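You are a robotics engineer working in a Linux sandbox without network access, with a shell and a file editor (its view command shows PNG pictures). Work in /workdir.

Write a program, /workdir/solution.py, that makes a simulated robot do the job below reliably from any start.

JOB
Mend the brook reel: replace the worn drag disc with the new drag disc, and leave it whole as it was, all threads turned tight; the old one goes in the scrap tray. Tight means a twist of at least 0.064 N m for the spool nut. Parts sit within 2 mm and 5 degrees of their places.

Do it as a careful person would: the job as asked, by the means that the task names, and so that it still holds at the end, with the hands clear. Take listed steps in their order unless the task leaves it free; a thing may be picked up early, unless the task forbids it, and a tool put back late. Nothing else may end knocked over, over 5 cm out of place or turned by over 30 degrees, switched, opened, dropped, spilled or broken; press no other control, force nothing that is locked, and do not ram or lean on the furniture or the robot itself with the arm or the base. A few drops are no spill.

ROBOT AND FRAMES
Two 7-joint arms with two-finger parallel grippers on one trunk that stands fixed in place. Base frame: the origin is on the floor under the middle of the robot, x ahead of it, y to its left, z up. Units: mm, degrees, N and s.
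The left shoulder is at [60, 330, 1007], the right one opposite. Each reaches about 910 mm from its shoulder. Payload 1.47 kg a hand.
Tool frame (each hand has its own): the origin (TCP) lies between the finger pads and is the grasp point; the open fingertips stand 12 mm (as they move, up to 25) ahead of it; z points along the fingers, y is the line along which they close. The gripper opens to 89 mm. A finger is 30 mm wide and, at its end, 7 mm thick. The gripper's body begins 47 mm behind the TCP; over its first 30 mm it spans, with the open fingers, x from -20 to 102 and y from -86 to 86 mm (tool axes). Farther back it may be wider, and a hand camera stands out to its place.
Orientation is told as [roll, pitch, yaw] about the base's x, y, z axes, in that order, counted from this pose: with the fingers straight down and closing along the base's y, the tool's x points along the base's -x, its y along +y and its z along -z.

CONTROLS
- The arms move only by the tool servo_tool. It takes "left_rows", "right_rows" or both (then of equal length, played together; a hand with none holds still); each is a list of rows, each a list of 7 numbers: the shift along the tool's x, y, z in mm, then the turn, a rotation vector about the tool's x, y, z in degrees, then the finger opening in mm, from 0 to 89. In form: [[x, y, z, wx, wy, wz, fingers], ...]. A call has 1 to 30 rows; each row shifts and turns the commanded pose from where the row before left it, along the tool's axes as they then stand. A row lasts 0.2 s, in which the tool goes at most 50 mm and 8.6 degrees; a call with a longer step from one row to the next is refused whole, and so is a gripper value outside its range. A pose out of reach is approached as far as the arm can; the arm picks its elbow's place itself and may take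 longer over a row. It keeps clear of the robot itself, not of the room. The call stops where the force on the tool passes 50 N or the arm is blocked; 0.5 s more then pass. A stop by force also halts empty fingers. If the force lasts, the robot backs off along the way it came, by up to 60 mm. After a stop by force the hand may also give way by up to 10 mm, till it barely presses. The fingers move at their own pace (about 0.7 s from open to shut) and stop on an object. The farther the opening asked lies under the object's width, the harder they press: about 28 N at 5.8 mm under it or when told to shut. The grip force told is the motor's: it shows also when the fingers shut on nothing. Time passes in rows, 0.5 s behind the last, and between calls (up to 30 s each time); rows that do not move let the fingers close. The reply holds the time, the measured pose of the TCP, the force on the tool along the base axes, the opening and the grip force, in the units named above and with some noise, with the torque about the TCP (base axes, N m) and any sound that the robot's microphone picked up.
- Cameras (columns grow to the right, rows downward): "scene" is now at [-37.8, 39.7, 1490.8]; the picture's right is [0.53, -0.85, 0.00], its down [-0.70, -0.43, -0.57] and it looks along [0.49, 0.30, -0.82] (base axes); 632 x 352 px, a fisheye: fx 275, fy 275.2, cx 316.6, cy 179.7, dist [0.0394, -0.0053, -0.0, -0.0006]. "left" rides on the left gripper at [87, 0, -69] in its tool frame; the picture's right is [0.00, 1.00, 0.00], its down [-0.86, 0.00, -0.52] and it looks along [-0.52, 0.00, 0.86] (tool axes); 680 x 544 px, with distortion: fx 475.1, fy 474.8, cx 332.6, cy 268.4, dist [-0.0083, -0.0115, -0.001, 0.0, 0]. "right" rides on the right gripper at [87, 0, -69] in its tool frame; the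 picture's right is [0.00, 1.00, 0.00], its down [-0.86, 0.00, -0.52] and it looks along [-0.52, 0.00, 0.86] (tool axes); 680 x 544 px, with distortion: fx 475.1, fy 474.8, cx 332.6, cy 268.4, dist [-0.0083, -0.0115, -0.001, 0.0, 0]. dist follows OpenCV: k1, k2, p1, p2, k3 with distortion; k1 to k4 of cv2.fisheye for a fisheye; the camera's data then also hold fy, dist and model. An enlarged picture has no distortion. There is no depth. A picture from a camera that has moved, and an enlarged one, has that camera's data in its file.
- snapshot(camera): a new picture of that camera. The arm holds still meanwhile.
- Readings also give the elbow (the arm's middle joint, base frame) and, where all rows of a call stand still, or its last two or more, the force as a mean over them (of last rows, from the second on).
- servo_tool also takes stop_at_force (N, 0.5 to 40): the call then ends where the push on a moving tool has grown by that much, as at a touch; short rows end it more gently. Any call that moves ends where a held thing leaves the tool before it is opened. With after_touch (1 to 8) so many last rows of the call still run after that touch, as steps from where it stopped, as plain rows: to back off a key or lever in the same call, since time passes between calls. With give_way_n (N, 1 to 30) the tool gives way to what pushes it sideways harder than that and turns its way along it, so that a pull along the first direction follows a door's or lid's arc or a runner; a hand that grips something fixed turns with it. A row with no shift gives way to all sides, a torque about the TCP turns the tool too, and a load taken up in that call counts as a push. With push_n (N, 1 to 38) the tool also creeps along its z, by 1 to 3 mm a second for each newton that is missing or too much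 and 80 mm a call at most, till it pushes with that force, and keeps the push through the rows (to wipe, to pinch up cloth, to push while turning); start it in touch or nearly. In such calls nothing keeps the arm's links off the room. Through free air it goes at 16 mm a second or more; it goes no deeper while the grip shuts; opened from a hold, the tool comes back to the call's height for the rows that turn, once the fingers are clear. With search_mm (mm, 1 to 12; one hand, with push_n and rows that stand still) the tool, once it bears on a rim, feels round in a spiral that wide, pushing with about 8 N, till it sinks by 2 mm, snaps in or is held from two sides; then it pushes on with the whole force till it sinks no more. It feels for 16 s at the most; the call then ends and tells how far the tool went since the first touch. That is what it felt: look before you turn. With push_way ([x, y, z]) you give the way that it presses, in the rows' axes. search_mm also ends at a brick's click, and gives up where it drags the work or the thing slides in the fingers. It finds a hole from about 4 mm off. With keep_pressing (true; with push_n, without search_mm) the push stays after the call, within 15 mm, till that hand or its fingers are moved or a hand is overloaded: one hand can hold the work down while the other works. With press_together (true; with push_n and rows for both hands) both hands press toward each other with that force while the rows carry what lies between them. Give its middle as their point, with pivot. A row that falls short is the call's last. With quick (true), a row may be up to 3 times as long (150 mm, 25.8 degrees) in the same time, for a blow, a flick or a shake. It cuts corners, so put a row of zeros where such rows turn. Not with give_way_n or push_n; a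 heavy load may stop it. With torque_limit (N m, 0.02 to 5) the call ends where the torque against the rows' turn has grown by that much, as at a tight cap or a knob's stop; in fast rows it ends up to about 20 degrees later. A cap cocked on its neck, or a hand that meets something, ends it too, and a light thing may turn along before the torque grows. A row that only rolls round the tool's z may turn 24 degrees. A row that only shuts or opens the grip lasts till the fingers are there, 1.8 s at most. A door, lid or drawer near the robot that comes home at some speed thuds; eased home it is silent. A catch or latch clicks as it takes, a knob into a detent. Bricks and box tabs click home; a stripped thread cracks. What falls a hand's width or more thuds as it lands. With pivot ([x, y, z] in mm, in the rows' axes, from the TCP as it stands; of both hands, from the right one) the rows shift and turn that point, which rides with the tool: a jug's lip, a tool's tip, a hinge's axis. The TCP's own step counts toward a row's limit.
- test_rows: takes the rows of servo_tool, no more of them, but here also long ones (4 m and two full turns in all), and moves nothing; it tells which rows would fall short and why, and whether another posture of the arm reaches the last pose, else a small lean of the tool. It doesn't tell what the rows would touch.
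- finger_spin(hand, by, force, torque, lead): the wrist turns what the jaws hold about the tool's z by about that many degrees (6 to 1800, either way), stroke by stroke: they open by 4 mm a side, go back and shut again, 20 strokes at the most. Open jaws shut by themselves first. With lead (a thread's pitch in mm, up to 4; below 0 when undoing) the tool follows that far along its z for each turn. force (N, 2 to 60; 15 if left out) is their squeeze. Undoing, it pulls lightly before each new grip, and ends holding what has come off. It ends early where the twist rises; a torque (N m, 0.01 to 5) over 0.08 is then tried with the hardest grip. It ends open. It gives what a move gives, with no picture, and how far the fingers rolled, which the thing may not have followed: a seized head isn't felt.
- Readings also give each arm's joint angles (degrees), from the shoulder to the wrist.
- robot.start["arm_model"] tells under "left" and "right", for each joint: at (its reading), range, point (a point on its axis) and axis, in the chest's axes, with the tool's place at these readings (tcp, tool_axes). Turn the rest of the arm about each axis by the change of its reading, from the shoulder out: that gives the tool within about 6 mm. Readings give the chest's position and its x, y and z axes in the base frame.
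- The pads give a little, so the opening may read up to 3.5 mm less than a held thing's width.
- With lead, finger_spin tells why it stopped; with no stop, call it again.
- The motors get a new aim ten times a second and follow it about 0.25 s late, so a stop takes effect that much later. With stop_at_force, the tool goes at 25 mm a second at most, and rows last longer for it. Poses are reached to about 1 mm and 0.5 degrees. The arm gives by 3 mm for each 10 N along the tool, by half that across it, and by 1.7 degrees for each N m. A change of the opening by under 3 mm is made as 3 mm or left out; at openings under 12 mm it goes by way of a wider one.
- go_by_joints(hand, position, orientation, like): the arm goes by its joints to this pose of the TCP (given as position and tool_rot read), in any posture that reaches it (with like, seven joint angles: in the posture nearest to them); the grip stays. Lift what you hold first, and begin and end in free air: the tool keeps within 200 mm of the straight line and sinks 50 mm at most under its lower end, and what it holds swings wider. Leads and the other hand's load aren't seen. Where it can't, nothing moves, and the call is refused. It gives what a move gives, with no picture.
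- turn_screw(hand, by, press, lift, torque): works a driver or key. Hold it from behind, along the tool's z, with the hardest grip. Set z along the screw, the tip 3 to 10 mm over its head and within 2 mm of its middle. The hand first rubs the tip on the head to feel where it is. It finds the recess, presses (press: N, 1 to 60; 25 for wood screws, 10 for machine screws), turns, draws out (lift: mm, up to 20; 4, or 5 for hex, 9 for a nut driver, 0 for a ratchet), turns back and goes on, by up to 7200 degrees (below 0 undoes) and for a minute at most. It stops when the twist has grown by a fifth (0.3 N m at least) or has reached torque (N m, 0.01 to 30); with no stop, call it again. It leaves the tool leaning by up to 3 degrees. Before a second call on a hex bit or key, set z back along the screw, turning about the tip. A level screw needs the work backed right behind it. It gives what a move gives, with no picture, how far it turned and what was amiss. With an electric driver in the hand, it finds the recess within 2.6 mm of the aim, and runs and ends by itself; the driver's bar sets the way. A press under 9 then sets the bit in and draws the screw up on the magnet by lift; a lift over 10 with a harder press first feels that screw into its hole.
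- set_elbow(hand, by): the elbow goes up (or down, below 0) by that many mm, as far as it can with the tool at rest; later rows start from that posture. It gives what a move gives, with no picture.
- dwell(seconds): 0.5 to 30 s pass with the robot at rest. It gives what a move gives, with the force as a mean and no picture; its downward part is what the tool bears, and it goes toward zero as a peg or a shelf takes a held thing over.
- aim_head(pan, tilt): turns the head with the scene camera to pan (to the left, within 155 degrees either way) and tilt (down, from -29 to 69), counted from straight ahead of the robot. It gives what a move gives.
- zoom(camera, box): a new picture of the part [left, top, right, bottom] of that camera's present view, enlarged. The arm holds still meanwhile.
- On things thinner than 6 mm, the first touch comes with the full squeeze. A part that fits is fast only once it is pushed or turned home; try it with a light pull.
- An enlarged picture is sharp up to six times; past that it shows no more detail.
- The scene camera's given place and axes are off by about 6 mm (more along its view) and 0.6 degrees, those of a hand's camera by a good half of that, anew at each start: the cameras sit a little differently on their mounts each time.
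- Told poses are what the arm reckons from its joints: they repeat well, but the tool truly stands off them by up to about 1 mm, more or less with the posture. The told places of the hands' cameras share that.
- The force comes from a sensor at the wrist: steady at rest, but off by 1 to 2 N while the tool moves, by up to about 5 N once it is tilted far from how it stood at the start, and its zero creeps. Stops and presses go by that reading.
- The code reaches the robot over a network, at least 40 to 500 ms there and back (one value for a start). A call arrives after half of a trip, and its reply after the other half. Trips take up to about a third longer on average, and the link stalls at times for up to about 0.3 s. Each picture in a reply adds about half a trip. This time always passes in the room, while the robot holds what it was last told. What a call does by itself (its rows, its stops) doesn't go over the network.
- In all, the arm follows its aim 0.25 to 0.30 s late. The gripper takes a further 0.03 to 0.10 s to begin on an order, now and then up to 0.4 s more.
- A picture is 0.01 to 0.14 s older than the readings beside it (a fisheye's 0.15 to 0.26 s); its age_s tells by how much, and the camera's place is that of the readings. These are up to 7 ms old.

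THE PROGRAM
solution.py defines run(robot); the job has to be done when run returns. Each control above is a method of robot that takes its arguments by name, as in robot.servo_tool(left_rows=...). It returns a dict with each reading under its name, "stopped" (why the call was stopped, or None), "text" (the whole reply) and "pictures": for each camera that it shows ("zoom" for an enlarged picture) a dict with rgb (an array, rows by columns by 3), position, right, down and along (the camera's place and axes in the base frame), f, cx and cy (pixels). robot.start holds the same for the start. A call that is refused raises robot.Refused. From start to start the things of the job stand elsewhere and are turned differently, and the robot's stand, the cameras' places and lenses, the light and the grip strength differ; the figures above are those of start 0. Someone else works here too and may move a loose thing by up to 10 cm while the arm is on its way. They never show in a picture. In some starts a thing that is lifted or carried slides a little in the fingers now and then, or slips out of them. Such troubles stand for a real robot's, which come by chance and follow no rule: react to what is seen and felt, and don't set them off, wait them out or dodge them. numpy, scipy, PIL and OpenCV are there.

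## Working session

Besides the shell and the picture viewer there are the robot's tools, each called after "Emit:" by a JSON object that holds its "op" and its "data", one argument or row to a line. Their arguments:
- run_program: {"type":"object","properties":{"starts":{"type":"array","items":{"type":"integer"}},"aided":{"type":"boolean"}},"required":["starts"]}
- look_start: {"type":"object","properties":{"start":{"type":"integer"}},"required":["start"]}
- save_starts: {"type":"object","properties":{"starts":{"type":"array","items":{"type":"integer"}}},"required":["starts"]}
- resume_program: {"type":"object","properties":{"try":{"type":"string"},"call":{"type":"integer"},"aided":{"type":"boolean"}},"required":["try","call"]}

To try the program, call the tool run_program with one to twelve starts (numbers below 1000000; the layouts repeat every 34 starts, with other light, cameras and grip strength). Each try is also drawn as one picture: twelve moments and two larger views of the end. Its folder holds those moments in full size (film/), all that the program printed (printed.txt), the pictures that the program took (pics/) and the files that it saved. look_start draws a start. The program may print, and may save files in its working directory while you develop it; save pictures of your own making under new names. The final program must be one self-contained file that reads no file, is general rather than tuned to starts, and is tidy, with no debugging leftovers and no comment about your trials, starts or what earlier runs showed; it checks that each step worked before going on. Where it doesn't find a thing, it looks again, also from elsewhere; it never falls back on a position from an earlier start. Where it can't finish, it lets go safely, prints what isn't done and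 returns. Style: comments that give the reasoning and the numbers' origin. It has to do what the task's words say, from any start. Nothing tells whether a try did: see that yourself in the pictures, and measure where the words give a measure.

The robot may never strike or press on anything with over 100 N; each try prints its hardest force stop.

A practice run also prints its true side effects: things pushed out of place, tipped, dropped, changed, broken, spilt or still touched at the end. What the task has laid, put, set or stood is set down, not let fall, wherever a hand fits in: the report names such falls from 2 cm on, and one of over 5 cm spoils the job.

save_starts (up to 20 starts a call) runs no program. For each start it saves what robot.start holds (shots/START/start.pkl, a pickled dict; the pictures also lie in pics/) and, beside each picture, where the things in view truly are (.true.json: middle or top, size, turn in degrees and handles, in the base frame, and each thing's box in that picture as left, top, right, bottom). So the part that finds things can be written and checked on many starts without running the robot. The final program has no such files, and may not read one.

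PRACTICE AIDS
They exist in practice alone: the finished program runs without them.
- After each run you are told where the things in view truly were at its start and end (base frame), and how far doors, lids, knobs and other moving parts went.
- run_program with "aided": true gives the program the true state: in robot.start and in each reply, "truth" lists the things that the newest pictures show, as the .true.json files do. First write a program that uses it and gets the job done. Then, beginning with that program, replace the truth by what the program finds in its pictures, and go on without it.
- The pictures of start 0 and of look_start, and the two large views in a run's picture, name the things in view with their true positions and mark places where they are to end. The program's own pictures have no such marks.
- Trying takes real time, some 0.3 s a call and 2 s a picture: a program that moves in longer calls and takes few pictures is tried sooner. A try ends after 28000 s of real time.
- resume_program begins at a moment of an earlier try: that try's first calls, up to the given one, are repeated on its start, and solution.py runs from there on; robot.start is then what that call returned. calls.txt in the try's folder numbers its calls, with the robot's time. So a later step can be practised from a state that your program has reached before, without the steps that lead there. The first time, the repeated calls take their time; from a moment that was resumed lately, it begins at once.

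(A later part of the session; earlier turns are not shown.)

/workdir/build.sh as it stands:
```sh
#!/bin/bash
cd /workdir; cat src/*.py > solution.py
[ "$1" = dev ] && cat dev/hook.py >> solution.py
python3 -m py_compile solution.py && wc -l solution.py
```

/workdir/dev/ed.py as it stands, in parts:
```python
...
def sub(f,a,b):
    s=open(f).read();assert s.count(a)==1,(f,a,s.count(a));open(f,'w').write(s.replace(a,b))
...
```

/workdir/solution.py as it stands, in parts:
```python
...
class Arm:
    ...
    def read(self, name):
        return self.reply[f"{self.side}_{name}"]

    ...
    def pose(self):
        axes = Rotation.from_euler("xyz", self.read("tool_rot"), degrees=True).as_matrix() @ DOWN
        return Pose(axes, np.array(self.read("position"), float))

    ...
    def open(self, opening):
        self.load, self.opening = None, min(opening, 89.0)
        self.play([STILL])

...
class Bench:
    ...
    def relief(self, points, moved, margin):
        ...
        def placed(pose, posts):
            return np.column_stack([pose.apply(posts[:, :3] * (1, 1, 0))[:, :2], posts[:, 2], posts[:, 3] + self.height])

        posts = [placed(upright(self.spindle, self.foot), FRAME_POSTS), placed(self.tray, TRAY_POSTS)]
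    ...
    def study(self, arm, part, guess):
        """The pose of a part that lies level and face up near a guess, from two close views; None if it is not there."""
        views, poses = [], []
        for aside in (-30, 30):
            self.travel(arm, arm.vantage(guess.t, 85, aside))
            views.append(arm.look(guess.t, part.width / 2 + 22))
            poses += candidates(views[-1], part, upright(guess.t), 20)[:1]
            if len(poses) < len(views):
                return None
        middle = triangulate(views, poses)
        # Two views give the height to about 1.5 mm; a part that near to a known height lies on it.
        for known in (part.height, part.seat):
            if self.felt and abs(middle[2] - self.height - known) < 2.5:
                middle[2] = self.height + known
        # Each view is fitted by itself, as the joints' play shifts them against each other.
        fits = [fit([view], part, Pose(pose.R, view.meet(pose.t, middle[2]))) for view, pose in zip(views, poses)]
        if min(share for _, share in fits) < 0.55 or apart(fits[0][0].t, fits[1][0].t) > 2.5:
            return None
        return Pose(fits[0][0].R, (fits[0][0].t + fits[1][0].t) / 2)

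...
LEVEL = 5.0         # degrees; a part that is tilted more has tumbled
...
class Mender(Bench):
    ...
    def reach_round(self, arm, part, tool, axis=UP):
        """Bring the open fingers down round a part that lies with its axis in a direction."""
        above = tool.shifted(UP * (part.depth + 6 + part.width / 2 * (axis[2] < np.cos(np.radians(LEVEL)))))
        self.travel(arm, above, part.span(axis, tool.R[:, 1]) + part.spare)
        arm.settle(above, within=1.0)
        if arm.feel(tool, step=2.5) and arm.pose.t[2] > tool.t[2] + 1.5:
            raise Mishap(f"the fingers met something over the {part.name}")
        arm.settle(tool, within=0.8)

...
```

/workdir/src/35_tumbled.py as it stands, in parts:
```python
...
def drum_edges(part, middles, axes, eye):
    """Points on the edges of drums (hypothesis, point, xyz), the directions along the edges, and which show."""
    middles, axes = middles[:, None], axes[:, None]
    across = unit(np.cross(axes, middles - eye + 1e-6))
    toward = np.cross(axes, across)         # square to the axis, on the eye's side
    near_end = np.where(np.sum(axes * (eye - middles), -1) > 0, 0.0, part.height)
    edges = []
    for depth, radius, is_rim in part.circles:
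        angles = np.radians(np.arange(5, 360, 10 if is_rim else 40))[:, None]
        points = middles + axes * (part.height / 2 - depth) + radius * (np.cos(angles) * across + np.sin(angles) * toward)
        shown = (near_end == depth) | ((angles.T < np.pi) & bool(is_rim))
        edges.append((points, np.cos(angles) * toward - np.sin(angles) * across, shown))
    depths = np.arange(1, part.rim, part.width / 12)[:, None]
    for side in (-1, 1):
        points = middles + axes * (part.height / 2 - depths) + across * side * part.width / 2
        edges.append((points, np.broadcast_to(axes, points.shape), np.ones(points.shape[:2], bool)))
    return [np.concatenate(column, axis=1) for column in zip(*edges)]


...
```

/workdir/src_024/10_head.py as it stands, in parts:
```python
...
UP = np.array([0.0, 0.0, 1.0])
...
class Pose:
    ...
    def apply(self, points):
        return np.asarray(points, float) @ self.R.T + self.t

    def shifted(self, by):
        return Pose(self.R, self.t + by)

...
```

Emit:
{"op": "run_program", "data": {
  "starts": [71,72,73,74,75,76,77,78,79,80,81,82],
  "aided": true
}}

```text
start 71: the program ran to its end; ended at 703 s after 436 calls; force stops 0; side effects: none; picture: runs/025_start71/film.png
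truly, at the start (base frame, mm): new drag disc middle [555.0, -106.0, 734.0], turned 72.0 degrees; reel spool middle [710.0, -55.0, 759.0], turned -130.0 degrees; spool nut middle [710.0, -55.0, 775.0], turned -90.0 degrees; scrap tray top [694.0, 175.0, 734.0], turned -89.0 degrees; paste tub middle [610.0, 340.0, 746.0], turned -78.0 degrees; scrap tray middle [694.0, 175.0, 741.0], turned -89.0 degrees; exhaust header middle [616.0, -405.0, 745.0], turned -80.0 degrees; leader packet middle [700.0, 334.0, 744.0], turned -98.0 degrees; reel frame middle [716.0, -55.0, 754.0], turned -90.0 degrees; roll cage middle [700.0, -390.0, 753.0], turned -85.0 degrees
truly, at the end (base frame, mm): reel spool middle [709.0, -55.0, 759.0], turned -128.0 degrees; spool nut middle [709.0, -55.0, 775.0], turned 83.0 degrees; worn drag disc middle [695.0, 176.0, 738.0], turned -74.0 degrees; scrap tray top [694.0, 175.0, 734.0], turned -89.0 degrees; paste tub middle [610.0, 340.0, 746.0], turned -78.0 degrees; exhaust header middle [616.0, -405.0, 745.0], turned -80.0 degrees; wind deflector middle [615.0, -484.0, 739.0], turned -104.0 degrees; leader packet middle [700.0, 334.0, 744.0], turned -98.0 degrees; roll cage middle [700.0, -390.0, 753.0], turned -85.0 degrees; brown carton back bottom flap middle [604.0, 540.0, 741.0], turned to 0.0 degrees (shut 90.0, open 0.0); racing seat middle [700.0, -475.0, 747.0], turned -100.0 degrees; scrap tray middle [694.0, 175.0, 741.0], turned -89.0 degrees; small wing middle [608.0, -570.0, 738.0], turned -95.0 degrees; brown carton back wall middle [685.0, 540.0, 741.0], turned to 178.0 degrees (shut 90.0, open 0.0); fuel tank middle [700.0, -560.0, 737.0], turned -82.0 degrees; nymph case middle [800.0, 338.0, 743.0], turned -84.0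 degrees
truly, parts that move: brown carton right bottom flap turns from 90 (shut) to 0 (open) degrees: -0 at the start, -0 to -0 on the way, -0 at the end; brown carton back bottom flap turns from 90 (shut) to 0 (open) degrees: 0 at the start, 0 to 0 on the way, 0 at the end; brown carton right wall turns from 90 (shut) to 0 (open) degrees: 2 at the start, 2 to 2 on the way, 2 at the end; brown carton back wall turns from 90 (shut) to 0 (open) degrees: 178 at the start, 178 to 178 on the way, 178 at the end; brown carton right top flap turns from 90 (shut) to 0 (open) degrees: -0 at the start, -0 to -0 on the way, -0 at the end; brown carton back top flap turns from 90 (shut) to 0 (open) degrees: 0 at the start, 0 to 0 on the way, 0 at the end
DROP worn drag call 159
Trying again: the worn drag disc is not in the fingers.
Trying again: the worn drag disc is not in the fingers.
DROP new drag  call 249
Trying again: the new drag disc is not in the fingers.
DROP new drag  call 268
Trying again: the new drag disc is not in the fingers.
The reel is mended.
real s 1534 cpu 15

start 72: the program ran to its end; ended at 595 s after 404 calls; force stops 0; side effects: none; picture: runs/025_start72/film.png
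truly, at the start (base frame, mm): new drag disc middle [701.0, -160.0, 734.0], turned -3.0 degrees; reel spool middle [710.0, 95.0, 759.0], turned -130.0 degrees; scrap tray top [618.0, 296.0, 734.0], turned -59.0 degrees; exhaust header middle [616.0, -255.0, 745.0], turned -80.0 degrees; roll cage middle [700.0, -240.0, 753.0], turned -85.0 degrees; wind deflector middle [615.0, -334.0, 739.0], turned -104.0 degrees; racing seat middle [700.0, -325.0, 747.0], turned -100.0 degrees; parachute pack middle [795.0, -240.0, 739.0], turned -75.0 degrees; scrap tray middle [618.0, 296.0, 741.0], turned -59.0 degrees; small wing middle [608.0, -420.0, 738.0], turned -95.0 degrees; thin wheel middle [795.0, -327.0, 751.0], turned -90.0 degrees; fuel tank middle [700.0, -410.0, 737.0], turned -82.0 degrees; thin wheel middle [795.0, -399.0, 751.0], turned -90.0 degrees; paste tub middle [610.0, 490.0, 746.0], turned -78.0 degrees; reel frame middle [716.0, 95.0, 754.0], turned -90.0 degrees; leader packet middle [700.0, 484.0, 744.0], turned -98.0 degrees
truly, at the end (base frame, mm): new drag disc middle [711.0, 95.0, 746.0], turned 37.0 degrees; reel spool middle [711.0, 95.0, 759.0], turned -130.0 degrees; spool nut middle [711.0, 95.0, 775.0], turned 177.0 degrees; worn drag disc middle [619.0, 298.0, 738.0], turned -79.0 degrees; scrap tray top [618.0, 296.0, 734.0], turned -59.0 degrees; wind deflector middle [615.0, -334.0, 739.0], turned -104.0 degrees; scrap tray middle [618.0, 296.0, 741.0], turned -59.0 degrees; exhaust header middle [616.0, -255.0, 745.0], turned -80.0 degrees; small wing middle [608.0, -420.0, 738.0], turned -95.0 degrees; paste tub middle [610.0, 490.0, 746.0], turned -78.0 degrees; racing seat middle [700.0, -325.0, 747.0], turned -100.0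 degrees; roll cage middle [700.0, -240.0, 753.0], turned -85.0 degrees; fuel tank middle [700.0, -410.0, 737.0], turned -82.0 degrees; leader packet middle [700.0, 484.0, 744.0], turned -98.0 degrees; thin wheel middle [795.0, -327.0, 751.0], turned -90.0 degrees; thin wheel middle [795.0, -399.0, 751.0], turned -90.0 degrees
truly, parts that move: brown carton right wall turns from 90 (shut) to 0 (open) degrees: 2 at the start, 2 to 2 on the way, 2 at the end
DROP worn drag call 188
Trying again: the worn drag disc is not in the fingers.
DROP spool call 253
Trying again: the spool is not in the fingers.
DROP spool call 273
Trying again: the spool is not in the fingers.
The reel is mended.
real s 1344 cpu 20

start 73: the program ran to its end; ended at 578 s after 362 calls; force stops 0; side effects: none; picture: runs/025_start73/film.png
truly, at the start (base frame, mm): new drag disc middle [710.0, -101.0, 734.0], turned 159.0 degrees; reel spool middle [710.0, 45.0, 759.0], turned -130.0 degrees; spool nut middle [710.0, 45.0, 775.0], turned -90.0 degrees; scrap tray top [623.0, 172.0, 734.0], turned -66.0 degrees; scrap tray middle [623.0, 172.0, 741.0], turned -66.0 degrees; paste tub middle [610.0, 440.0, 746.0], turned -78.0 degrees; leader packet middle [700.0, 434.0, 744.0], turned -98.0 degrees; reel frame middle [716.0, 45.0, 754.0], turned -90.0 degrees; exhaust header middle [616.0, -305.0, 745.0], turned -80.0 degrees
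truly, at the end (base frame, mm): new drag disc middle [709.0, 46.0, 746.0], turned -178.0 degrees; reel spool middle [709.0, 45.0, 759.0], turned -130.0 degrees; spool nut middle [709.0, 45.0, 775.0], turned -180.0 degrees; worn drag disc middle [625.0, 173.0, 738.0], turned -92.0 degrees; scrap tray top [623.0, 172.0, 734.0], turned -66.0 degrees; exhaust header middle [616.0, -305.0, 745.0], turned -80.0 degrees; wind deflector middle [615.0, -384.0, 739.0], turned -104.0 degrees; paste tub middle [610.0, 440.0, 746.0], turned -78.0 degrees; small wing middle [608.0, -470.0, 738.0], turned -95.0 degrees; scrap tray middle [623.0, 172.0, 741.0], turned -66.0 degrees; roll cage middle [700.0, -290.0, 753.0], turned -85.0 degrees; racing seat middle [700.0, -375.0, 747.0], turned -100.0 degrees; leader packet middle [700.0, 434.0, 744.0], turned -98.0 degrees; fuel tank middle [700.0, -460.0, 737.0], turned -82.0 degrees; thin wheel middle [795.0, -377.0, 751.0], turned -90.0 degrees; parachute pack middle [795.0, -290.0, 739.0], turned -75.0 degrees
truly, parts that move: brown carton right bottom flap turns from 90 (shut) to 0 (open) degrees: -0 at the start, -0 to -0 on the way, -0 at the end; brown carton back bottom flap turns from 90 (shut) to 0 (open) degrees: 0 at the start, 0 to 0 on the way, 0 at the end; brown carton right wall turns from 90 (shut) to 0 (open) degrees: 2 at the start, 2 to 2 on the way, 2 at the end
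DROP spool nut call 127
Trying again: the spool nut is not in the fingers.
DROP worn drag call 172
Trying again: the worn drag disc is not in the fingers.
DROP worn drag call 188
Trying again: the worn drag disc is not in the fingers.
The reel is mended.
real s 1348 cpu 13

start 74: the program ran to its end; ended at 899 s after 525 calls; force stops 0; side effects: none; picture: runs/025_start74/film.png
truly, at the start (base frame, mm): new drag disc middle [608.0, -102.0, 734.0], turned 81.0 degrees; reel spool middle [710.0, 95.0, 759.0], turned -130.0 degrees; scrap tray top [623.0, 294.0, 734.0], turned -121.0 degrees; scrap tray middle [623.0, 294.0, 741.0], turned -121.0 degrees; paste tub middle [610.0, 490.0, 746.0], turned -78.0 degrees; reel frame middle [716.0, 95.0, 754.0], turned -90.0 degrees; exhaust header middle [616.0, -255.0, 745.0], turned -80.0 degrees; leader packet middle [700.0, 484.0, 744.0], turned -98.0 degrees; wind deflector middle [615.0, -334.0, 739.0], turned -104.0 degrees; roll cage middle [700.0, -240.0, 753.0], turned -85.0 degrees
truly, at the end (base frame, mm): reel spool middle [710.0, 96.0, 759.0], turned -128.0 degrees; spool nut middle [710.0, 95.0, 775.0], turned -104.0 degrees; worn drag disc middle [626.0, 296.0, 738.0], turned -76.0 degrees; scrap tray top [623.0, 294.0, 734.0], turned -121.0 degrees; wind deflector middle [615.0, -334.0, 739.0], turned -104.0 degrees; exhaust header middle [616.0, -255.0, 745.0], turned -80.0 degrees; scrap tray middle [623.0, 294.0, 741.0], turned -121.0 degrees; small wing middle [608.0, -420.0, 738.0], turned -95.0 degrees; paste tub middle [610.0, 490.0, 746.0], turned -78.0 degrees; racing seat middle [700.0, -325.0, 747.0], turned -100.0 degrees; roll cage middle [700.0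, -240.0, 753.0], turned -85.0 degrees; fuel tank middle [700.0, -410.0, 737.0], turned -82.0 degrees; leader packet middle [700.0, 484.0, 744.0], turned -98.0 degrees; thin wheel middle [795.0, -327.0, 751.0], turned -90.0 degrees; thin wheel middle [795.0, -399.0, 751.0], turned -90.0 degrees; reel frame middle [717.0, 95.0, 754.0], turned -91.0 degrees
truly, parts that move: brown carton right wall turns from 90 (shut) to 0 (open) degrees: 2 at the start, 2 to 2 on the way, 2 at the end
DROP spool nut call 115
Trying again: the spool nut is not in the fingers.
DROP spool nut call 135
Trying again: the spool nut is not in the fingers.
DROP spool nut call 157
Trying again: the spool nut is not in the fingers.
Trying again: the new drag disc is not in the fingers.
TWIST
The reel is mended.
real s 1790 cpu 33

start 75: the program ran to its end; ended at 712 s after 431 calls; force stops 0; side effects: none; picture: runs/025_start75/film.png
truly, at the start (base frame, mm): new drag disc middle [680.0, 34.0, 734.0], turned 48.0 degrees; reel spool middle [710.0, -55.0, 759.0], turned -130.0 degrees; spool nut middle [710.0, -55.0, 775.0], turned -90.0 degrees; scrap tray top [589.0, 69.0, 734.0], turned -70.0 degrees; exhaust header middle [616.0, -405.0, 745.0], turned -80.0 degrees; roll cage middle [700.0, -390.0, 753.0], turned -85.0 degrees; reel frame middle [716.0, -55.0, 754.0], turned -90.0 degrees; scrap tray middle [589.0, 69.0, 741.0], turned -70.0 degrees; wind deflector middle [615.0, -484.0, 739.0], turned -104.0 degrees; racing seat middle [700.0, -475.0, 747.0], turned -100.0 degrees; parachute pack middle [795.0, -390.0, 739.0], turned -75.0 degrees; paste tub middle [610.0, 340.0, 746.0], turned -78.0 degrees; small wing middle [608.0, -570.0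, 738.0], turned -95.0 degrees; thin wheel middle [795.0, -477.0, 751.0], turned -90.0 degrees; brook reel leaflet middle [875.0, -7.0, 863.0], turned -91.0 degrees; leader packet middle [700.0, 334.0, 744.0], turned -98.0 degrees
truly, at the end (base frame, mm): new drag disc middle [710.0, -54.0, 746.0], turned 22.0 degrees; reel spool middle [710.0, -54.0, 759.0], turned -128.0 degrees; spool nut middle [710.0, -55.0, 775.0], turned 87.0 degrees; worn drag disc middle [590.0, 70.0, 738.0], turned -67.0 degrees; scrap tray top [590.0, 69.0, 734.0], turned -70.0 degrees; paste tub middle [610.0, 340.0, 746.0], turned -78.0 degrees; exhaust header middle [616.0, -405.0, 745.0], turned -80.0 degrees; wind deflector middle [615.0, -484.0, 739.0], turned -104.0 degrees; leader packet middle [700.0, 334.0, 744.0], turned -98.0 degrees; roll cage middle [700.0, -390.0, 753.0], turned -85.0 degrees; brown carton back bottom flap middle [604.0, 540.0, 741.0], turned to 0.0 degrees (shut 90.0, open 0.0); racing seat middle [700.0, -475.0, 747.0], turned -100.0 degrees; small wing middle [608.0, -570.0, 738.0], turned -95.0 degrees; scrap tray middle [590.0, 69.0, 741.0], turned -70.0 degrees; brown carton back wall middle [685.0, 540.0, 741.0], turned to 178.0 degrees (shut 90.0, open 0.0); fuel tank middle [700.0, -560.0, 737.0], turned -82.0 degrees
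truly, parts that move: brown carton right bottom flap turns from 90 (shut) to 0 (open) degrees: -0 at the start, -0 to -0 on the way, -0 at the end; brown carton back bottom flap turns from 90 (shut) to 0 (open) degrees: 0 at the start, 0 to 0 on the way, 0 at the end; brown carton right wall turns from 90 (shut) to 0 (open) degrees: 2 at the start, 2 to 2 on the way, 2 at the end; brown carton back wall turns from 90 (shut) to 0 (open) degrees: 178 at the start, 178 to 178 on the way, 178 at the end
DROP spool call 228
Trying again: the spool is not in the fingers.
TWIST
DROP spool nut call 311
Trying again: the spool nut is not in the fingers.
The reel is mended.
real s 1459 cpu 22

start 76: the program ran to its end; ended at 579 s after 371 calls; force stops 0; side effects: none; picture: runs/025_start76/film.png
truly, at the start (base frame, mm): new drag disc middle [724.0, 105.0, 734.0], turned -178.0 degrees; reel spool middle [710.0, -55.0, 759.0], turned -130.0 degrees; spool nut middle [710.0, -55.0, 775.0], turned -90.0 degrees; scrap tray top [589.0, 103.0, 734.0], turned -79.0 degrees; scrap tray middle [589.0, 103.0, 741.0], turned -79.0 degrees; paste tub middle [610.0, 340.0, 746.0], turned -78.0 degrees; leader packet middle [700.0, 334.0, 744.0], turned -98.0 degrees; exhaust header middle [616.0, -405.0, 745.0], turned -80.0 degrees
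truly, at the end (base frame, mm): new drag disc middle [709.0, -56.0, 746.0], turned 153.0 degrees; reel spool middle [709.0, -56.0, 759.0], turned -132.0 degrees; spool nut middle [709.0, -55.0, 775.0], turned 84.0 degrees; worn drag disc middle [591.0, 103.0, 738.0], turned -163.0 degrees; scrap tray top [590.0, 103.0, 734.0], turned -78.0 degrees; paste tub middle [610.0, 340.0, 746.0], turned -78.0 degrees; exhaust header middle [616.0, -405.0, 745.0], turned -80.0 degrees; wind deflector middle [615.0, -484.0, 739.0], turned -104.0 degrees; leader packet middle [700.0, 334.0, 744.0], turned -98.0 degrees; roll cage middle [700.0, -390.0, 753.0], turned -85.0 degrees; brown carton back bottom flap middle [604.0, 540.0, 741.0], turned to 0.0 degrees (shut 90.0, open 0.0); scrap tray middle [590.0, 103.0, 741.0], turned -78.0 degrees; racing seat middle [700.0, -475.0, 747.0], turned -100.0 degrees; small wing middle [608.0, -570.0, 738.0], turned -95.0 degrees; brown carton back wall middle [685.0, 540.0, 741.0], turned to 178.0 degrees (shut 90.0, open 0.0); fuel tank middle [700.0, -560.0, 737.0], turned -82.0 degrees
truly, parts that move: brown carton right bottom flap turns from 90 (shut) to 0 (open) degrees: -0 at the start, -0 to -0 on the way, -0 at the end; brown carton back bottom flap turns from 90 (shut) to 0 (open) degrees: 0 at the start, 0 to 0 on the way, 0 at the end; brown carton right wall turns from 90 (shut) to 0 (open) degrees: 2 at the start, 2 to 2 on the way, 2 at the end; brown carton back wall turns from 90 (shut) to 0 (open) degrees: 178 at the start, 178 to 178 on the way, 178 at the end; brown carton back top flap turns from 90 (shut) to 0 (open) degrees: 0 at the start, 0 to 0 on the way, 0 at the end
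DROP worn drag call 175
Trying again: the worn drag disc is not in the fingers.
The reel is mended.
real s 1332 cpu 18

start 77: the program ran to its end; ended at 652 s after 406 calls; force stops 0; side effects: none; picture: runs/025_start77/film.png
truly, at the start (base frame, mm): new drag disc middle [598.0, -115.0, 734.0], turned -79.0 degrees; reel spool middle [710.0, 45.0, 759.0], turned -130.0 degrees; spool nut middle [710.0, 45.0, 775.0], turned -90.0 degrees; scrap tray top [611.0, 190.0, 734.0], turned -124.0 degrees; exhaust header middle [616.0, -305.0, 745.0], turned -80.0 degrees; roll cage middle [700.0, -290.0, 753.0], turned -85.0 degrees; wind deflector middle [615.0, -384.0, 739.0], turned -104.0 degrees; racing seat middle [700.0, -375.0, 747.0], turned -100.0 degrees; parachute pack middle [795.0, -290.0, 739.0], turned -75.0 degrees; thin wheel middle [795.0, -377.0, 751.0], turned -90.0 degrees; small wing middle [608.0, -470.0, 738.0], turned -95.0 degrees; fuel tank middle [700.0, -460.0, 737.0], turned -82.0 degrees; reel frame middle [716.0, 45.0, 754.0], turned -90.0 degrees; thin wheel middle [795.0, -449.0, 751.0], turned -90.0 degrees; scrap tray middle [611.0, 190.0, 741.0], turned -124.0 degrees; paste tub middle [610.0, 440.0, 746.0], turned -78.0 degrees
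truly, at the end (base frame, mm): reel spool middle [709.0, 45.0, 759.0], turned -129.0 degrees; spool nut middle [710.0, 45.0, 775.0], turned -178.0 degrees; worn drag disc middle [613.0, 193.0, 738.0], turned -90.0 degrees; scrap tray top [611.0, 190.0, 734.0], turned -124.0 degrees; exhaust header middle [616.0, -305.0, 745.0], turned -80.0 degrees; wind deflector middle [615.0, -384.0, 739.0], turned -104.0 degrees; paste tub middle [610.0, 440.0, 746.0], turned -78.0 degrees; small wing middle [608.0, -470.0, 738.0], turned -95.0 degrees; scrap tray middle [611.0, 190.0, 741.0], turned -124.0 degrees; roll cage middle [700.0, -290.0, 753.0], turned -85.0 degrees; racing seat middle [700.0, -375.0, 747.0], turned -100.0 degrees; leader packet middle [700.0, 434.0, 744.0], turned -98.0 degrees; fuel tank middle [700.0, -460.0, 737.0], turned -82.0 degrees; brown carton right bottom flap middle [608.0, 610.0, 734.0], turned to -0.0 degrees (shut 90.0, open 0.0); thin wheel middle [795.0, -377.0, 751.0], turned -90.0 degrees; parachute pack middle [795.0, -290.0, 739.0], turned -75.0 degrees
truly, parts that move: brown carton right bottom flap turns from 90 (shut) to 0 (open) degrees: -0 at the start, -0 to -0 on the way, -0 at the end; brown carton back bottom flap turns from 90 (shut) to 0 (open) degrees: 0 at the start, 0 to 0 on the way, 0 at the end
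DROP spool call 127
Trying again: the spool is not in the fingers.
DROP spool call 148
Trying again: the spool is not in the fingers.
DROP spool call 165
Trying again: the spool is not in the fingers.
TWIST
The reel is mended.
real s 1502 cpu 19

start 78: the program ran to its end; ended at 794 s after 463 calls; force stops 0; side effects: none; picture: runs/025_start78/film.png
truly, at the start (base frame, mm): new drag disc middle [627.0, 170.0, 734.0], turned -175.0 degrees; reel spool middle [710.0, 45.0, 759.0], turned -130.0 degrees; spool nut middle [710.0, 45.0, 775.0], turned -90.0 degrees; scrap tray top [662.0, -88.0, 734.0], turned -176.0 degrees; paste tub middle [610.0, 440.0, 746.0], turned -78.0 degrees; leader packet middle [700.0, 434.0, 744.0], turned -98.0 degrees; scrap tray middle [662.0, -88.0, 741.0], turned -176.0 degrees; exhaust header middle [616.0, -305.0, 745.0], turned -80.0 degrees; reel frame middle [716.0, 45.0, 754.0], turned -90.0 degrees; roll cage middle [700.0, -290.0, 753.0], turned -85.0 degrees; wind deflector middle [615.0, -384.0, 739.0], turned -104.0 degrees
truly, at the end (base frame, mm): new drag disc middle [710.0, 45.0, 746.0], turned -174.0 degrees; reel spool middle [710.0, 45.0, 759.0], turned -131.0 degrees; spool nut middle [710.0, 46.0, 775.0], turned 173.0 degrees; worn drag disc middle [664.0, -87.0, 738.0], turned -110.0 degrees; scrap tray top [662.0, -87.0, 734.0], turned -176.0 degrees; exhaust header middle [616.0, -305.0, 745.0], turned -80.0 degrees; wind deflector middle [615.0, -384.0, 739.0], turned -104.0 degrees; paste tub middle [610.0, 440.0, 746.0], turned -78.0 degrees; small wing middle [608.0, -470.0, 738.0], turned -95.0 degrees; roll cage middle [700.0, -290.0, 753.0], turned -85.0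 degrees; racing seat middle [700.0, -375.0, 747.0], turned -100.0 degrees; leader packet middle [700.0, 434.0, 744.0], turned -98.0 degrees; fuel tank middle [700.0, -460.0, 737.0], turned -82.0 degrees; scrap tray middle [662.0, -87.0, 741.0], turned -176.0 degrees; thin wheel middle [795.0, -377.0, 751.0], turned -90.0 degrees; parachute pack middle [795.0, -290.0, 739.0], turned -75.0 degrees
truly, parts that move: brown carton right bottom flap turns from 90 (shut) to 0 (open) degrees: -0 at the start, -0 to -0 on the way, -0 at the end; brown carton back bottom flap turns from 90 (shut) to 0 (open) degrees: 0 at the start, 0 to 0 on the way, 0 at the end; brown carton right wall turns from 90 (shut) to 0 (open) degrees: 2 at the start, 2 to 2 on the way, 2 at the end
DROP spool nut call 105
Trying again: the spool nut is not in the fingers.
DROP spool nut call 139
Trying again: the spool nut is not in the fingers.
DROP spool nut call 167
Trying again: the spool nut is not in the fingers.
The reel is mended.
real s 1554 cpu 38

start 79: the program ran to its end; ended at 633 s after 368 calls; force stops 0; side effects: none; picture: runs/025_start79/film.png
truly, at the start (base frame, mm): new drag disc middle [599.0, -163.0, 734.0], turned -135.0 degrees; reel spool middle [710.0, -55.0, 759.0], turned -130.0 degrees; spool nut middle [710.0, -55.0, 775.0], turned -90.0 degrees; scrap tray top [626.0, 146.0, 734.0], turned -112.0 degrees; exhaust header middle [616.0, -405.0, 745.0], turned -80.0 degrees; scrap tray middle [626.0, 146.0, 741.0], turned -112.0 degrees; reel frame middle [716.0, -55.0, 754.0], turned -90.0 degrees; roll cage middle [700.0, -390.0, 753.0], turned -85.0 degrees
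truly, at the end (base frame, mm): reel spool middle [710.0, -54.0, 759.0], turned -131.0 degrees; spool nut middle [710.0, -55.0, 775.0], turned 78.0 degrees; worn drag disc middle [628.0, 149.0, 738.0], turned -64.0 degrees; scrap tray top [626.0, 146.0, 734.0], turned -112.0 degrees; paste tub middle [610.0, 340.0, 746.0], turned -78.0 degrees; exhaust header middle [616.0, -405.0, 745.0], turned -80.0 degrees; wind deflector middle [615.0, -484.0, 739.0], turned -104.0 degrees; leader packet middle [700.0, 334.0, 744.0], turned -98.0 degrees; roll cage middle [700.0, -390.0, 753.0], turned -85.0 degrees; scrap tray middle [626.0, 146.0, 741.0], turned -112.0 degrees; brown carton back bottom flap middle [604.0, 540.0, 741.0], turned to 0.0 degrees (shut 90.0, open 0.0); racing seat middle [700.0, -475.0, 747.0], turned -100.0 degrees; small wing middle [608.0, -570.0, 738.0], turned -95.0 degrees; brown carton back wall middle [685.0, 540.0, 741.0], turned to 178.0 degrees (shut 90.0, open 0.0); fuel tank middle [700.0, -560.0, 737.0], turned -82.0 degrees; nymph case middle [800.0, 338.0, 743.0], turned -84.0 degrees
truly, parts that move: brown carton right bottom flap turns from 90 (shut) to 0 (open) degrees: -0 at the start, -0 to -0 on the way, -0 at the end; brown carton back bottom flap turns from 90 (shut) to 0 (open) degrees: 0 at the start, 0 to 0 on the way, 0 at the end; brown carton right wall turns from 90 (shut) to 0 (open) degrees: 2 at the start, 2 to 2 on the way, 2 at the end; brown carton back wall turns from 90 (shut) to 0 (open) degrees: 178 at the start, 178 to 178 on the way, 178 at the end; brown carton right top flap turns from 90 (shut) to 0 (open) degrees: -0 at the start, -0 to -0 on the way, -0 at the end; brown carton back top flap turns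 from 90 (shut) to 0 (open) degrees: 0 at the start, 0 to 0 on the way, 0 at the end
DROP spool call 132
Trying again: the spool is not in the fingers.
Trying again: the new drag disc is not in the fingers.
DROP new drag  call 215
Trying again: the new drag disc is not in the fingers.
DROP new drag  call 234
Trying again: the new drag disc is not in the fingers.
The reel is mended.
real s 1389 cpu 14

start 80: the program ran to its end; ended at 864 s after 489 calls; force stops 0; side effects: none; picture: runs/025_start80/film.png
truly, at the start (base frame, mm): new drag disc middle [743.0, -44.0, 734.0], turned -157.0 degrees; reel spool middle [710.0, 95.0, 759.0], turned -130.0 degrees; scrap tray top [662.0, 316.0, 734.0], turned -68.0 degrees; exhaust header middle [616.0, -255.0, 745.0], turned -80.0 degrees; roll cage middle [700.0, -240.0, 753.0], turned -85.0 degrees; wind deflector middle [615.0, -334.0, 739.0], turned -104.0 degrees; racing seat middle [700.0, -325.0, 747.0], turned -100.0 degrees; parachute pack middle [795.0, -240.0, 739.0], turned -75.0 degrees; thin wheel middle [795.0, -327.0, 751.0], turned -90.0 degrees; scrap tray middle [662.0, 316.0, 741.0], turned -68.0 degrees; small wing middle [608.0, -420.0, 738.0], turned -95.0 degrees; fuel tank middle [700.0, -410.0, 737.0], turned -82.0 degrees; thin wheel middle [795.0, -399.0, 751.0], turned -90.0 degrees; paste tub middle [610.0, 490.0, 746.0], turned -78.0 degrees; reel frame middle [716.0, 95.0, 754.0], turned -90.0 degrees; leader packet middle [700.0, 484.0, 744.0], turned -98.0 degrees
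truly, at the end (base frame, mm): reel spool middle [710.0, 95.0, 759.0], turned -129.0 degrees; spool nut middle [710.0, 95.0, 775.0], turned 16.0 degrees; worn drag disc middle [664.0, 317.0, 738.0], turned -75.0 degrees; scrap tray top [663.0, 316.0, 734.0], turned -68.0 degrees; wind deflector middle [615.0, -334.0, 739.0], turned -104.0 degrees; exhaust header middle [616.0, -255.0, 745.0], turned -80.0 degrees; small wing middle [608.0, -420.0, 738.0], turned -95.0 degrees; scrap tray middle [663.0, 316.0, 741.0], turned -68.0 degrees; paste tub middle [610.0, 490.0, 746.0], turned -78.0 degrees; racing seat middle [700.0, -325.0, 747.0], turned -100.0 degrees; roll cage middle [700.0, -240.0, 753.0], turned -85.0 degrees; fuel tank middle [700.0, -410.0, 737.0], turned -82.0 degrees; leader packet middle [700.0, 484.0, 744.0], turned -98.0 degrees; thin wheel middle [795.0, -327.0, 751.0], turned -90.0 degrees; thin wheel middle [795.0, -399.0, 751.0], turned -90.0 degrees; parachute pack middle [795.0, -240.0, 739.0], turned -75.0 degrees
truly, parts that move: brown carton back bottom flap turns from 90 (shut) to 0 (open) degrees: 0 at the start, 0 to 0 on the way, 0 at the end; brown carton right wall turns from 90 (shut) to 0 (open) degrees: 2 at the start, 2 to 2 on the way, 2 at the end; brown carton right top flap turns from 90 (shut) to 0 (open) degrees: -0 at the start, -0 to -0 on the way, -0 at the end
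DROP spool nut call 128
Trying again: the spool nut is not in the fingers.
DROP spool nut call 153
Trying again: the spool nut is not in the fingers.
DROP spool nut call 185
Trying again: the spool nut is not in the fingers.
TWIST
The reel is mended.
real s 1680 cpu 35

start 81: the program ran to its end; ended at 560 s after 342 calls; force stops 0; side effects: none; picture: runs/025_start81/film.png
truly, at the start (base frame, mm): new drag disc middle [739.0, 272.0, 734.0], turned 21.0 degrees; reel spool middle [710.0, 95.0, 759.0], turned -130.0 degrees; scrap tray top [603.0, 260.0, 734.0], turned -115.0 degrees; paste tub middle [610.0, 490.0, 746.0], turned -78.0 degrees; leader packet middle [700.0, 484.0, 744.0], turned -98.0 degrees; scrap tray middle [603.0, 260.0, 741.0], turned -115.0 degrees; exhaust header middle [616.0, -255.0, 745.0], turned -80.0 degrees; brown carton right bottom flap middle [608.0, 660.0, 734.0], turned to -0.0 degrees (shut 90.0, open 0.0); roll cage middle [700.0, -240.0, 753.0], turned -85.0 degrees; wind deflector middle [615.0, -334.0, 739.0], turned -104.0 degrees; brown carton back bottom flap middle [604.0, 690.0, 741.0], turned to 0.0 degrees (shut 90.0, open 0.0); nymph case middle [800.0, 488.0, 743.0], turned -84.0 degrees; brown carton right wall middle [685.0, 660.0, 734.0], turned to 2.0 degrees (shut 90.0, open 0.0); brown carton back wall middle [685.0, 690.0, 741.0], turned to 178.0 degrees (shut 90.0, open 0.0); racing seat middle [700.0, -325.0, 747.0], turned -100.0 degrees; reel frame middle [716.0, 95.0, 754.0], turned -90.0 degrees
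truly, at the end (base frame, mm): new drag disc middle [710.0, 95.0, 746.0], turned 8.0 degrees; reel spool middle [710.0, 95.0, 759.0], turned -128.0 degrees; spool nut middle [711.0, 95.0, 775.0], turned 176.0 degrees; worn drag disc middle [607.0, 263.0, 738.0], turned -81.0 degrees; scrap tray top [603.0, 260.0, 734.0], turned -115.0 degrees; wind deflector middle [615.0, -334.0, 739.0], turned -104.0 degrees; scrap tray middle [603.0, 260.0, 741.0], turned -115.0 degrees; exhaust header middle [616.0, -255.0, 745.0], turned -80.0 degrees; small wing middle [608.0, -420.0, 738.0], turned -95.0 degrees; paste tub middle [610.0, 490.0, 746.0], turned -78.0 degrees; racing seat middle [700.0, -325.0, 747.0], turned -100.0 degrees; roll cage middle [700.0, -240.0, 753.0], turned -85.0 degrees; fuel tank middle [700.0, -410.0, 737.0], turned -82.0 degrees; leader packet middle [700.0, 484.0, 744.0], turned -98.0 degrees; thin wheel middle [795.0, -327.0, 751.0], turned -90.0 degrees; thin wheel middle [795.0, -399.0, 751.0], turned -90.0 degrees
truly, parts that move: brown carton right bottom flap turns from 90 (shut) to 0 (open) degrees: -0 at the start, -0 to -0 on the way, -0 at the end; brown carton back bottom flap turns from 90 (shut) to 0 (open) degrees: 0 at the start, 0 to 0 on the way, 0 at the end; brown carton right wall turns from 90 (shut) to 0 (open) degrees: 2 at the start, 2 to 2 on the way, 2 at the end; brown carton back wall turns from 90 (shut) to 0 (open) degrees: 178 at the start, 178 to 178 on the way, 178 at the end
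TWIST
The reel is mended.
real s 1371 cpu 13

start 82: the program ran to its end; ended at 696 s after 385 calls; force stops 0; side effects: none; picture: runs/025_start82/film.png
truly, at the start (base frame, mm): new drag disc middle [796.0, 181.0, 734.0], turned 164.0 degrees; reel spool middle [710.0, 95.0, 759.0], turned -130.0 degrees; spool nut middle [710.0, 95.0, 775.0], turned -90.0 degrees; scrap tray top [648.0, 231.0, 734.0], turned -76.0 degrees; exhaust header middle [616.0, -255.0, 745.0], turned -80.0 degrees; roll cage middle [700.0, -240.0, 753.0], turned -85.0 degrees; scrap tray middle [648.0, 231.0, 741.0], turned -76.0 degrees; reel frame middle [716.0, 95.0, 754.0], turned -90.0 degrees; wind deflector middle [615.0, -334.0, 739.0], turned -104.0 degrees
truly, at the end (base frame, mm): new drag disc middle [709.0, 95.0, 746.0], turned 160.0 degrees; reel spool middle [709.0, 95.0, 759.0], turned -130.0 degrees; spool nut middle [709.0, 95.0, 775.0], turned 141.0 degrees; worn drag disc middle [648.0, 231.0, 738.0], turned -85.0 degrees; scrap tray top [648.0, 231.0, 734.0], turned -76.0 degrees; wind deflector middle [615.0, -334.0, 739.0], turned -104.0 degrees; exhaust header middle [616.0, -255.0, 745.0], turned -80.0 degrees; small wing middle [608.0, -420.0, 738.0], turned -95.0 degrees; paste tub middle [610.0, 490.0, 746.0], turned -78.0 degrees; scrap tray middle [648.0, 231.0, 741.0], turned -76.0 degrees; racing seat middle [700.0, -325.0, 747.0], turned -100.0 degrees; roll cage middle [700.0, -240.0, 753.0], turned -85.0 degrees; fuel tank middle [700.0, -410.0, 737.0], turned -82.0 degrees; leader packet middle [700.0, 484.0, 744.0], turned -98.0 degrees; thin wheel middle [795.0, -327.0, 751.0], turned -90.0 degrees; thin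 wheel middle [795.0, -399.0, 751.0], turned -90.0 degrees
truly, parts that move: brown carton right bottom flap turns from 90 (shut) to 0 (open) degrees: -0 at the start, -0 to -0 on the way, -0 at the end
DROP spool nut call 134
Trying again: the spool nut is not in the fingers.
The reel is mended.
real s 1417 cpu 30
```

```bash
cd /workdir; python3 dev/sum.py 025 | sed 's/\[[^]]*\]\(->[-0-9 ]*\)\?//g' | cut -c1-260; ./build.sh; awk 'length>120{print FILENAME": "FNR": "length}' src/*.py; cp -r src src_025
```

```text
71  h1  h0  h5 h6 h6 sp-130/-91 tw390:10 11 14 g25.2 sp-127/-90 tw424:4 7 9 11 13 g26.5 END 709 -55 759 -128 0 | 716 -55 754 -91 0
72  h5 h0  h0  h5 h6 sp-129/-90 tw392:7 5 10 11 11 12 6 8 14 g25.3 END 711 95 759 -130 0 | 717 95 754 -91 0
73    h6 h6 h6 sp-128/-90 tw340:0 0 1 0 1 1 1 1 0 g24.7 tw350:7 8 10 11 14 g24.7 END 709 45 759 -130 0 | 716 45 754 -91 0
74    h5 h6  h5 sp-120/-90 tw476:9 11 12 12 7 9 12 9 4 g20.3 sp-127/-91 tw513:8 10 9 5 10 12 12 11 7 g19.1 END 710 96 759 -128 0 | 717 95 754 -91 0
75 h5 h1  h6  h0  h6 sp-120/-90 tw385:9 9 9 12 15 g25.9 sp-127/-90 tw419:11 11 11 12 15 g25.6 END 710 -54 759 -128 0 | 716 -55 754 -91 0
76  h5 h5 h6 sp-130/-90 tw359:7 10 10 7 10 14 g25.3 END 709 -56 759 -132 0 | 716 -55 754 -90 0
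77    h6 h5  h5 sp-119/-91 tw357:5 10 10 11 10 6 6 7 8 g25.2 sp-129/-91 tw394:3 8 10 8 6 7 7 13 g25.9 END 709 45 759 -129 0 | 716 45 754 -91 0
78    h6 h6 h7 sp-129/-89 tw451:8 3 7 10 11 14 g24.8 END 710 45 759 -131 0 | 717 45 754 -91 0
79  h1 h1  h0  h5 h5 h5 sp-129/-90 tw356:6 8 11 12 8 15 g25.9 END 710 -54 759 -131 0 | 717 -55 754 -91 0
80    h5 h6  h6 sp-138/-90 tw441:7 6 9 11 12 12 10 5 12 g25.3 sp-128/-90 tw477:5 8 10 10 11 14 g26.6 END 710 95 759 -129 0 | 716 95 754 -91 0
81 h6 h5  h6 sp-119/-89 tw295:12 11 5 11 13 g25.8 sp-127/-90 tw330:7 8 10 12 13 g25.4 END 710 95 759 -128 0 | 717 95 754 -92 0
82  h5 h5 h6 sp-128/-90 tw373:7 10 10 13 g25.6 END 709 95 759 -130 0 | 716 95 754 -91 0
1474 solution.py
src/35_tumbled.py: 18: 122
src/50_bench.py: 27: 121
src/50_bench.py: 156: 121
```

```bash
cd /workdir; python3 - <<'E'
exec(open('dev/ed.py').read())
T='src/35_tumbled.py'
sub(T,'''        points = middles + axes * (part.height / 2 - depth) + radius * (np.cos(angles) * across + np.sin(angles) * toward)
''','''        outward = np.cos(angles) * across + np.sin(angles) * toward
        points = middles + axes * (part.height / 2 - depth) + radius * outward
''')
sub(B,'''            return np.column_stack([pose.apply(posts[:, :3] * (1, 1, 0))[:, :2], posts[:, 2], posts[:, 3] + self.height])
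''','''            feet = pose.apply(posts[:, :3] * (1, 1, 0))
            return np.column_stack([feet[:, :2], posts[:, 2], posts[:, 3] + self.height])
''')
sub(B,'''"""The pose of a part that lies level and face up near a guess, from two close views; None if it is not there."""''','''"""The pose of a part that lies level and face up near a guess, from two close views; else None."""''')
sub(J,'''        above = tool.shifted(UP * (part.depth + 6 + part.width / 2 * (axis[2] < np.cos(np.radians(LEVEL)))))
''','''        tumbled = axis[2] < np.cos(np.radians(LEVEL))
        above = tool.shifted(UP * (part.depth + 6 + (part.width / 2 if tumbled else 0)))
''')
s=open('src/10_head.py').read().rstrip('\n')+'\n';open('src/10_head.py','w').write(s)
E
./build.sh; python3 - <<'E'
import ast,re,collections
src=open('/workdir/solution.py').read();t=ast.parse(src)
names=collections.Counter(re.findall(r'[A-Za-z_]\w*',re.sub(r'#.*|""".*?"""','',src)))
for n in ast.walk(t):
    if isinstance(n,(ast.FunctionDef,ast.ClassDef)) and names[n.name]<2: print('unused',n.name)
    if isinstance(n,ast.alias) and names[n.asname or n.name]<2: print('unused import',n.name)
    if isinstance(n,ast.FunctionDef):
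        st={x.id for x in ast.walk(n) if isinstance(x,ast.Name) and isinstance(x.ctx,ast.Store)}|{a.arg for a in n.args.args}
        ld={x.id for x in ast.walk(n) if isinstance(x,ast.Name) and isinstance(x.ctx,ast.Load)}
        if st-ld-{'_','self'}: print(n.name,st-ld-{'_','self'})
for n in t.body:
    if isinstance(n,ast.Assign):
        for x in ast.walk(n.targets[0]):
            if isinstance(x,ast.Name) and names[x.id]<2: print('unused const',x.id)
print([m.start() for m in re.finditer(r'\n{4,}',src)], max(map(len,src.split('\n'))))
print(re.findall(r'.*(?:trial|start \d|runs|earlier|debug|TODO).*',src))
E
grep -l -i "crack" runs/02*/log.txt | head; grep -ho "sound[^']*\|heard[^']*" runs/025*/log.txt | sort | uniq -c | sort -rn | head
```

```text
1475 solution.py
unused __matmul__
[] 120
['        trial = moved(values)', '        return np.concatenate([misfit(v.camera, trial, rays, rings) for v, (rays, rings, _) in zip(views, edges)])', '        trials = [fit([view], part, expected.shifted(UP * -drop), True, True) for drop in (0, 2, 4, 6)]', '        seen, share = max(trials, key=lambda trial: trial[1])']
```

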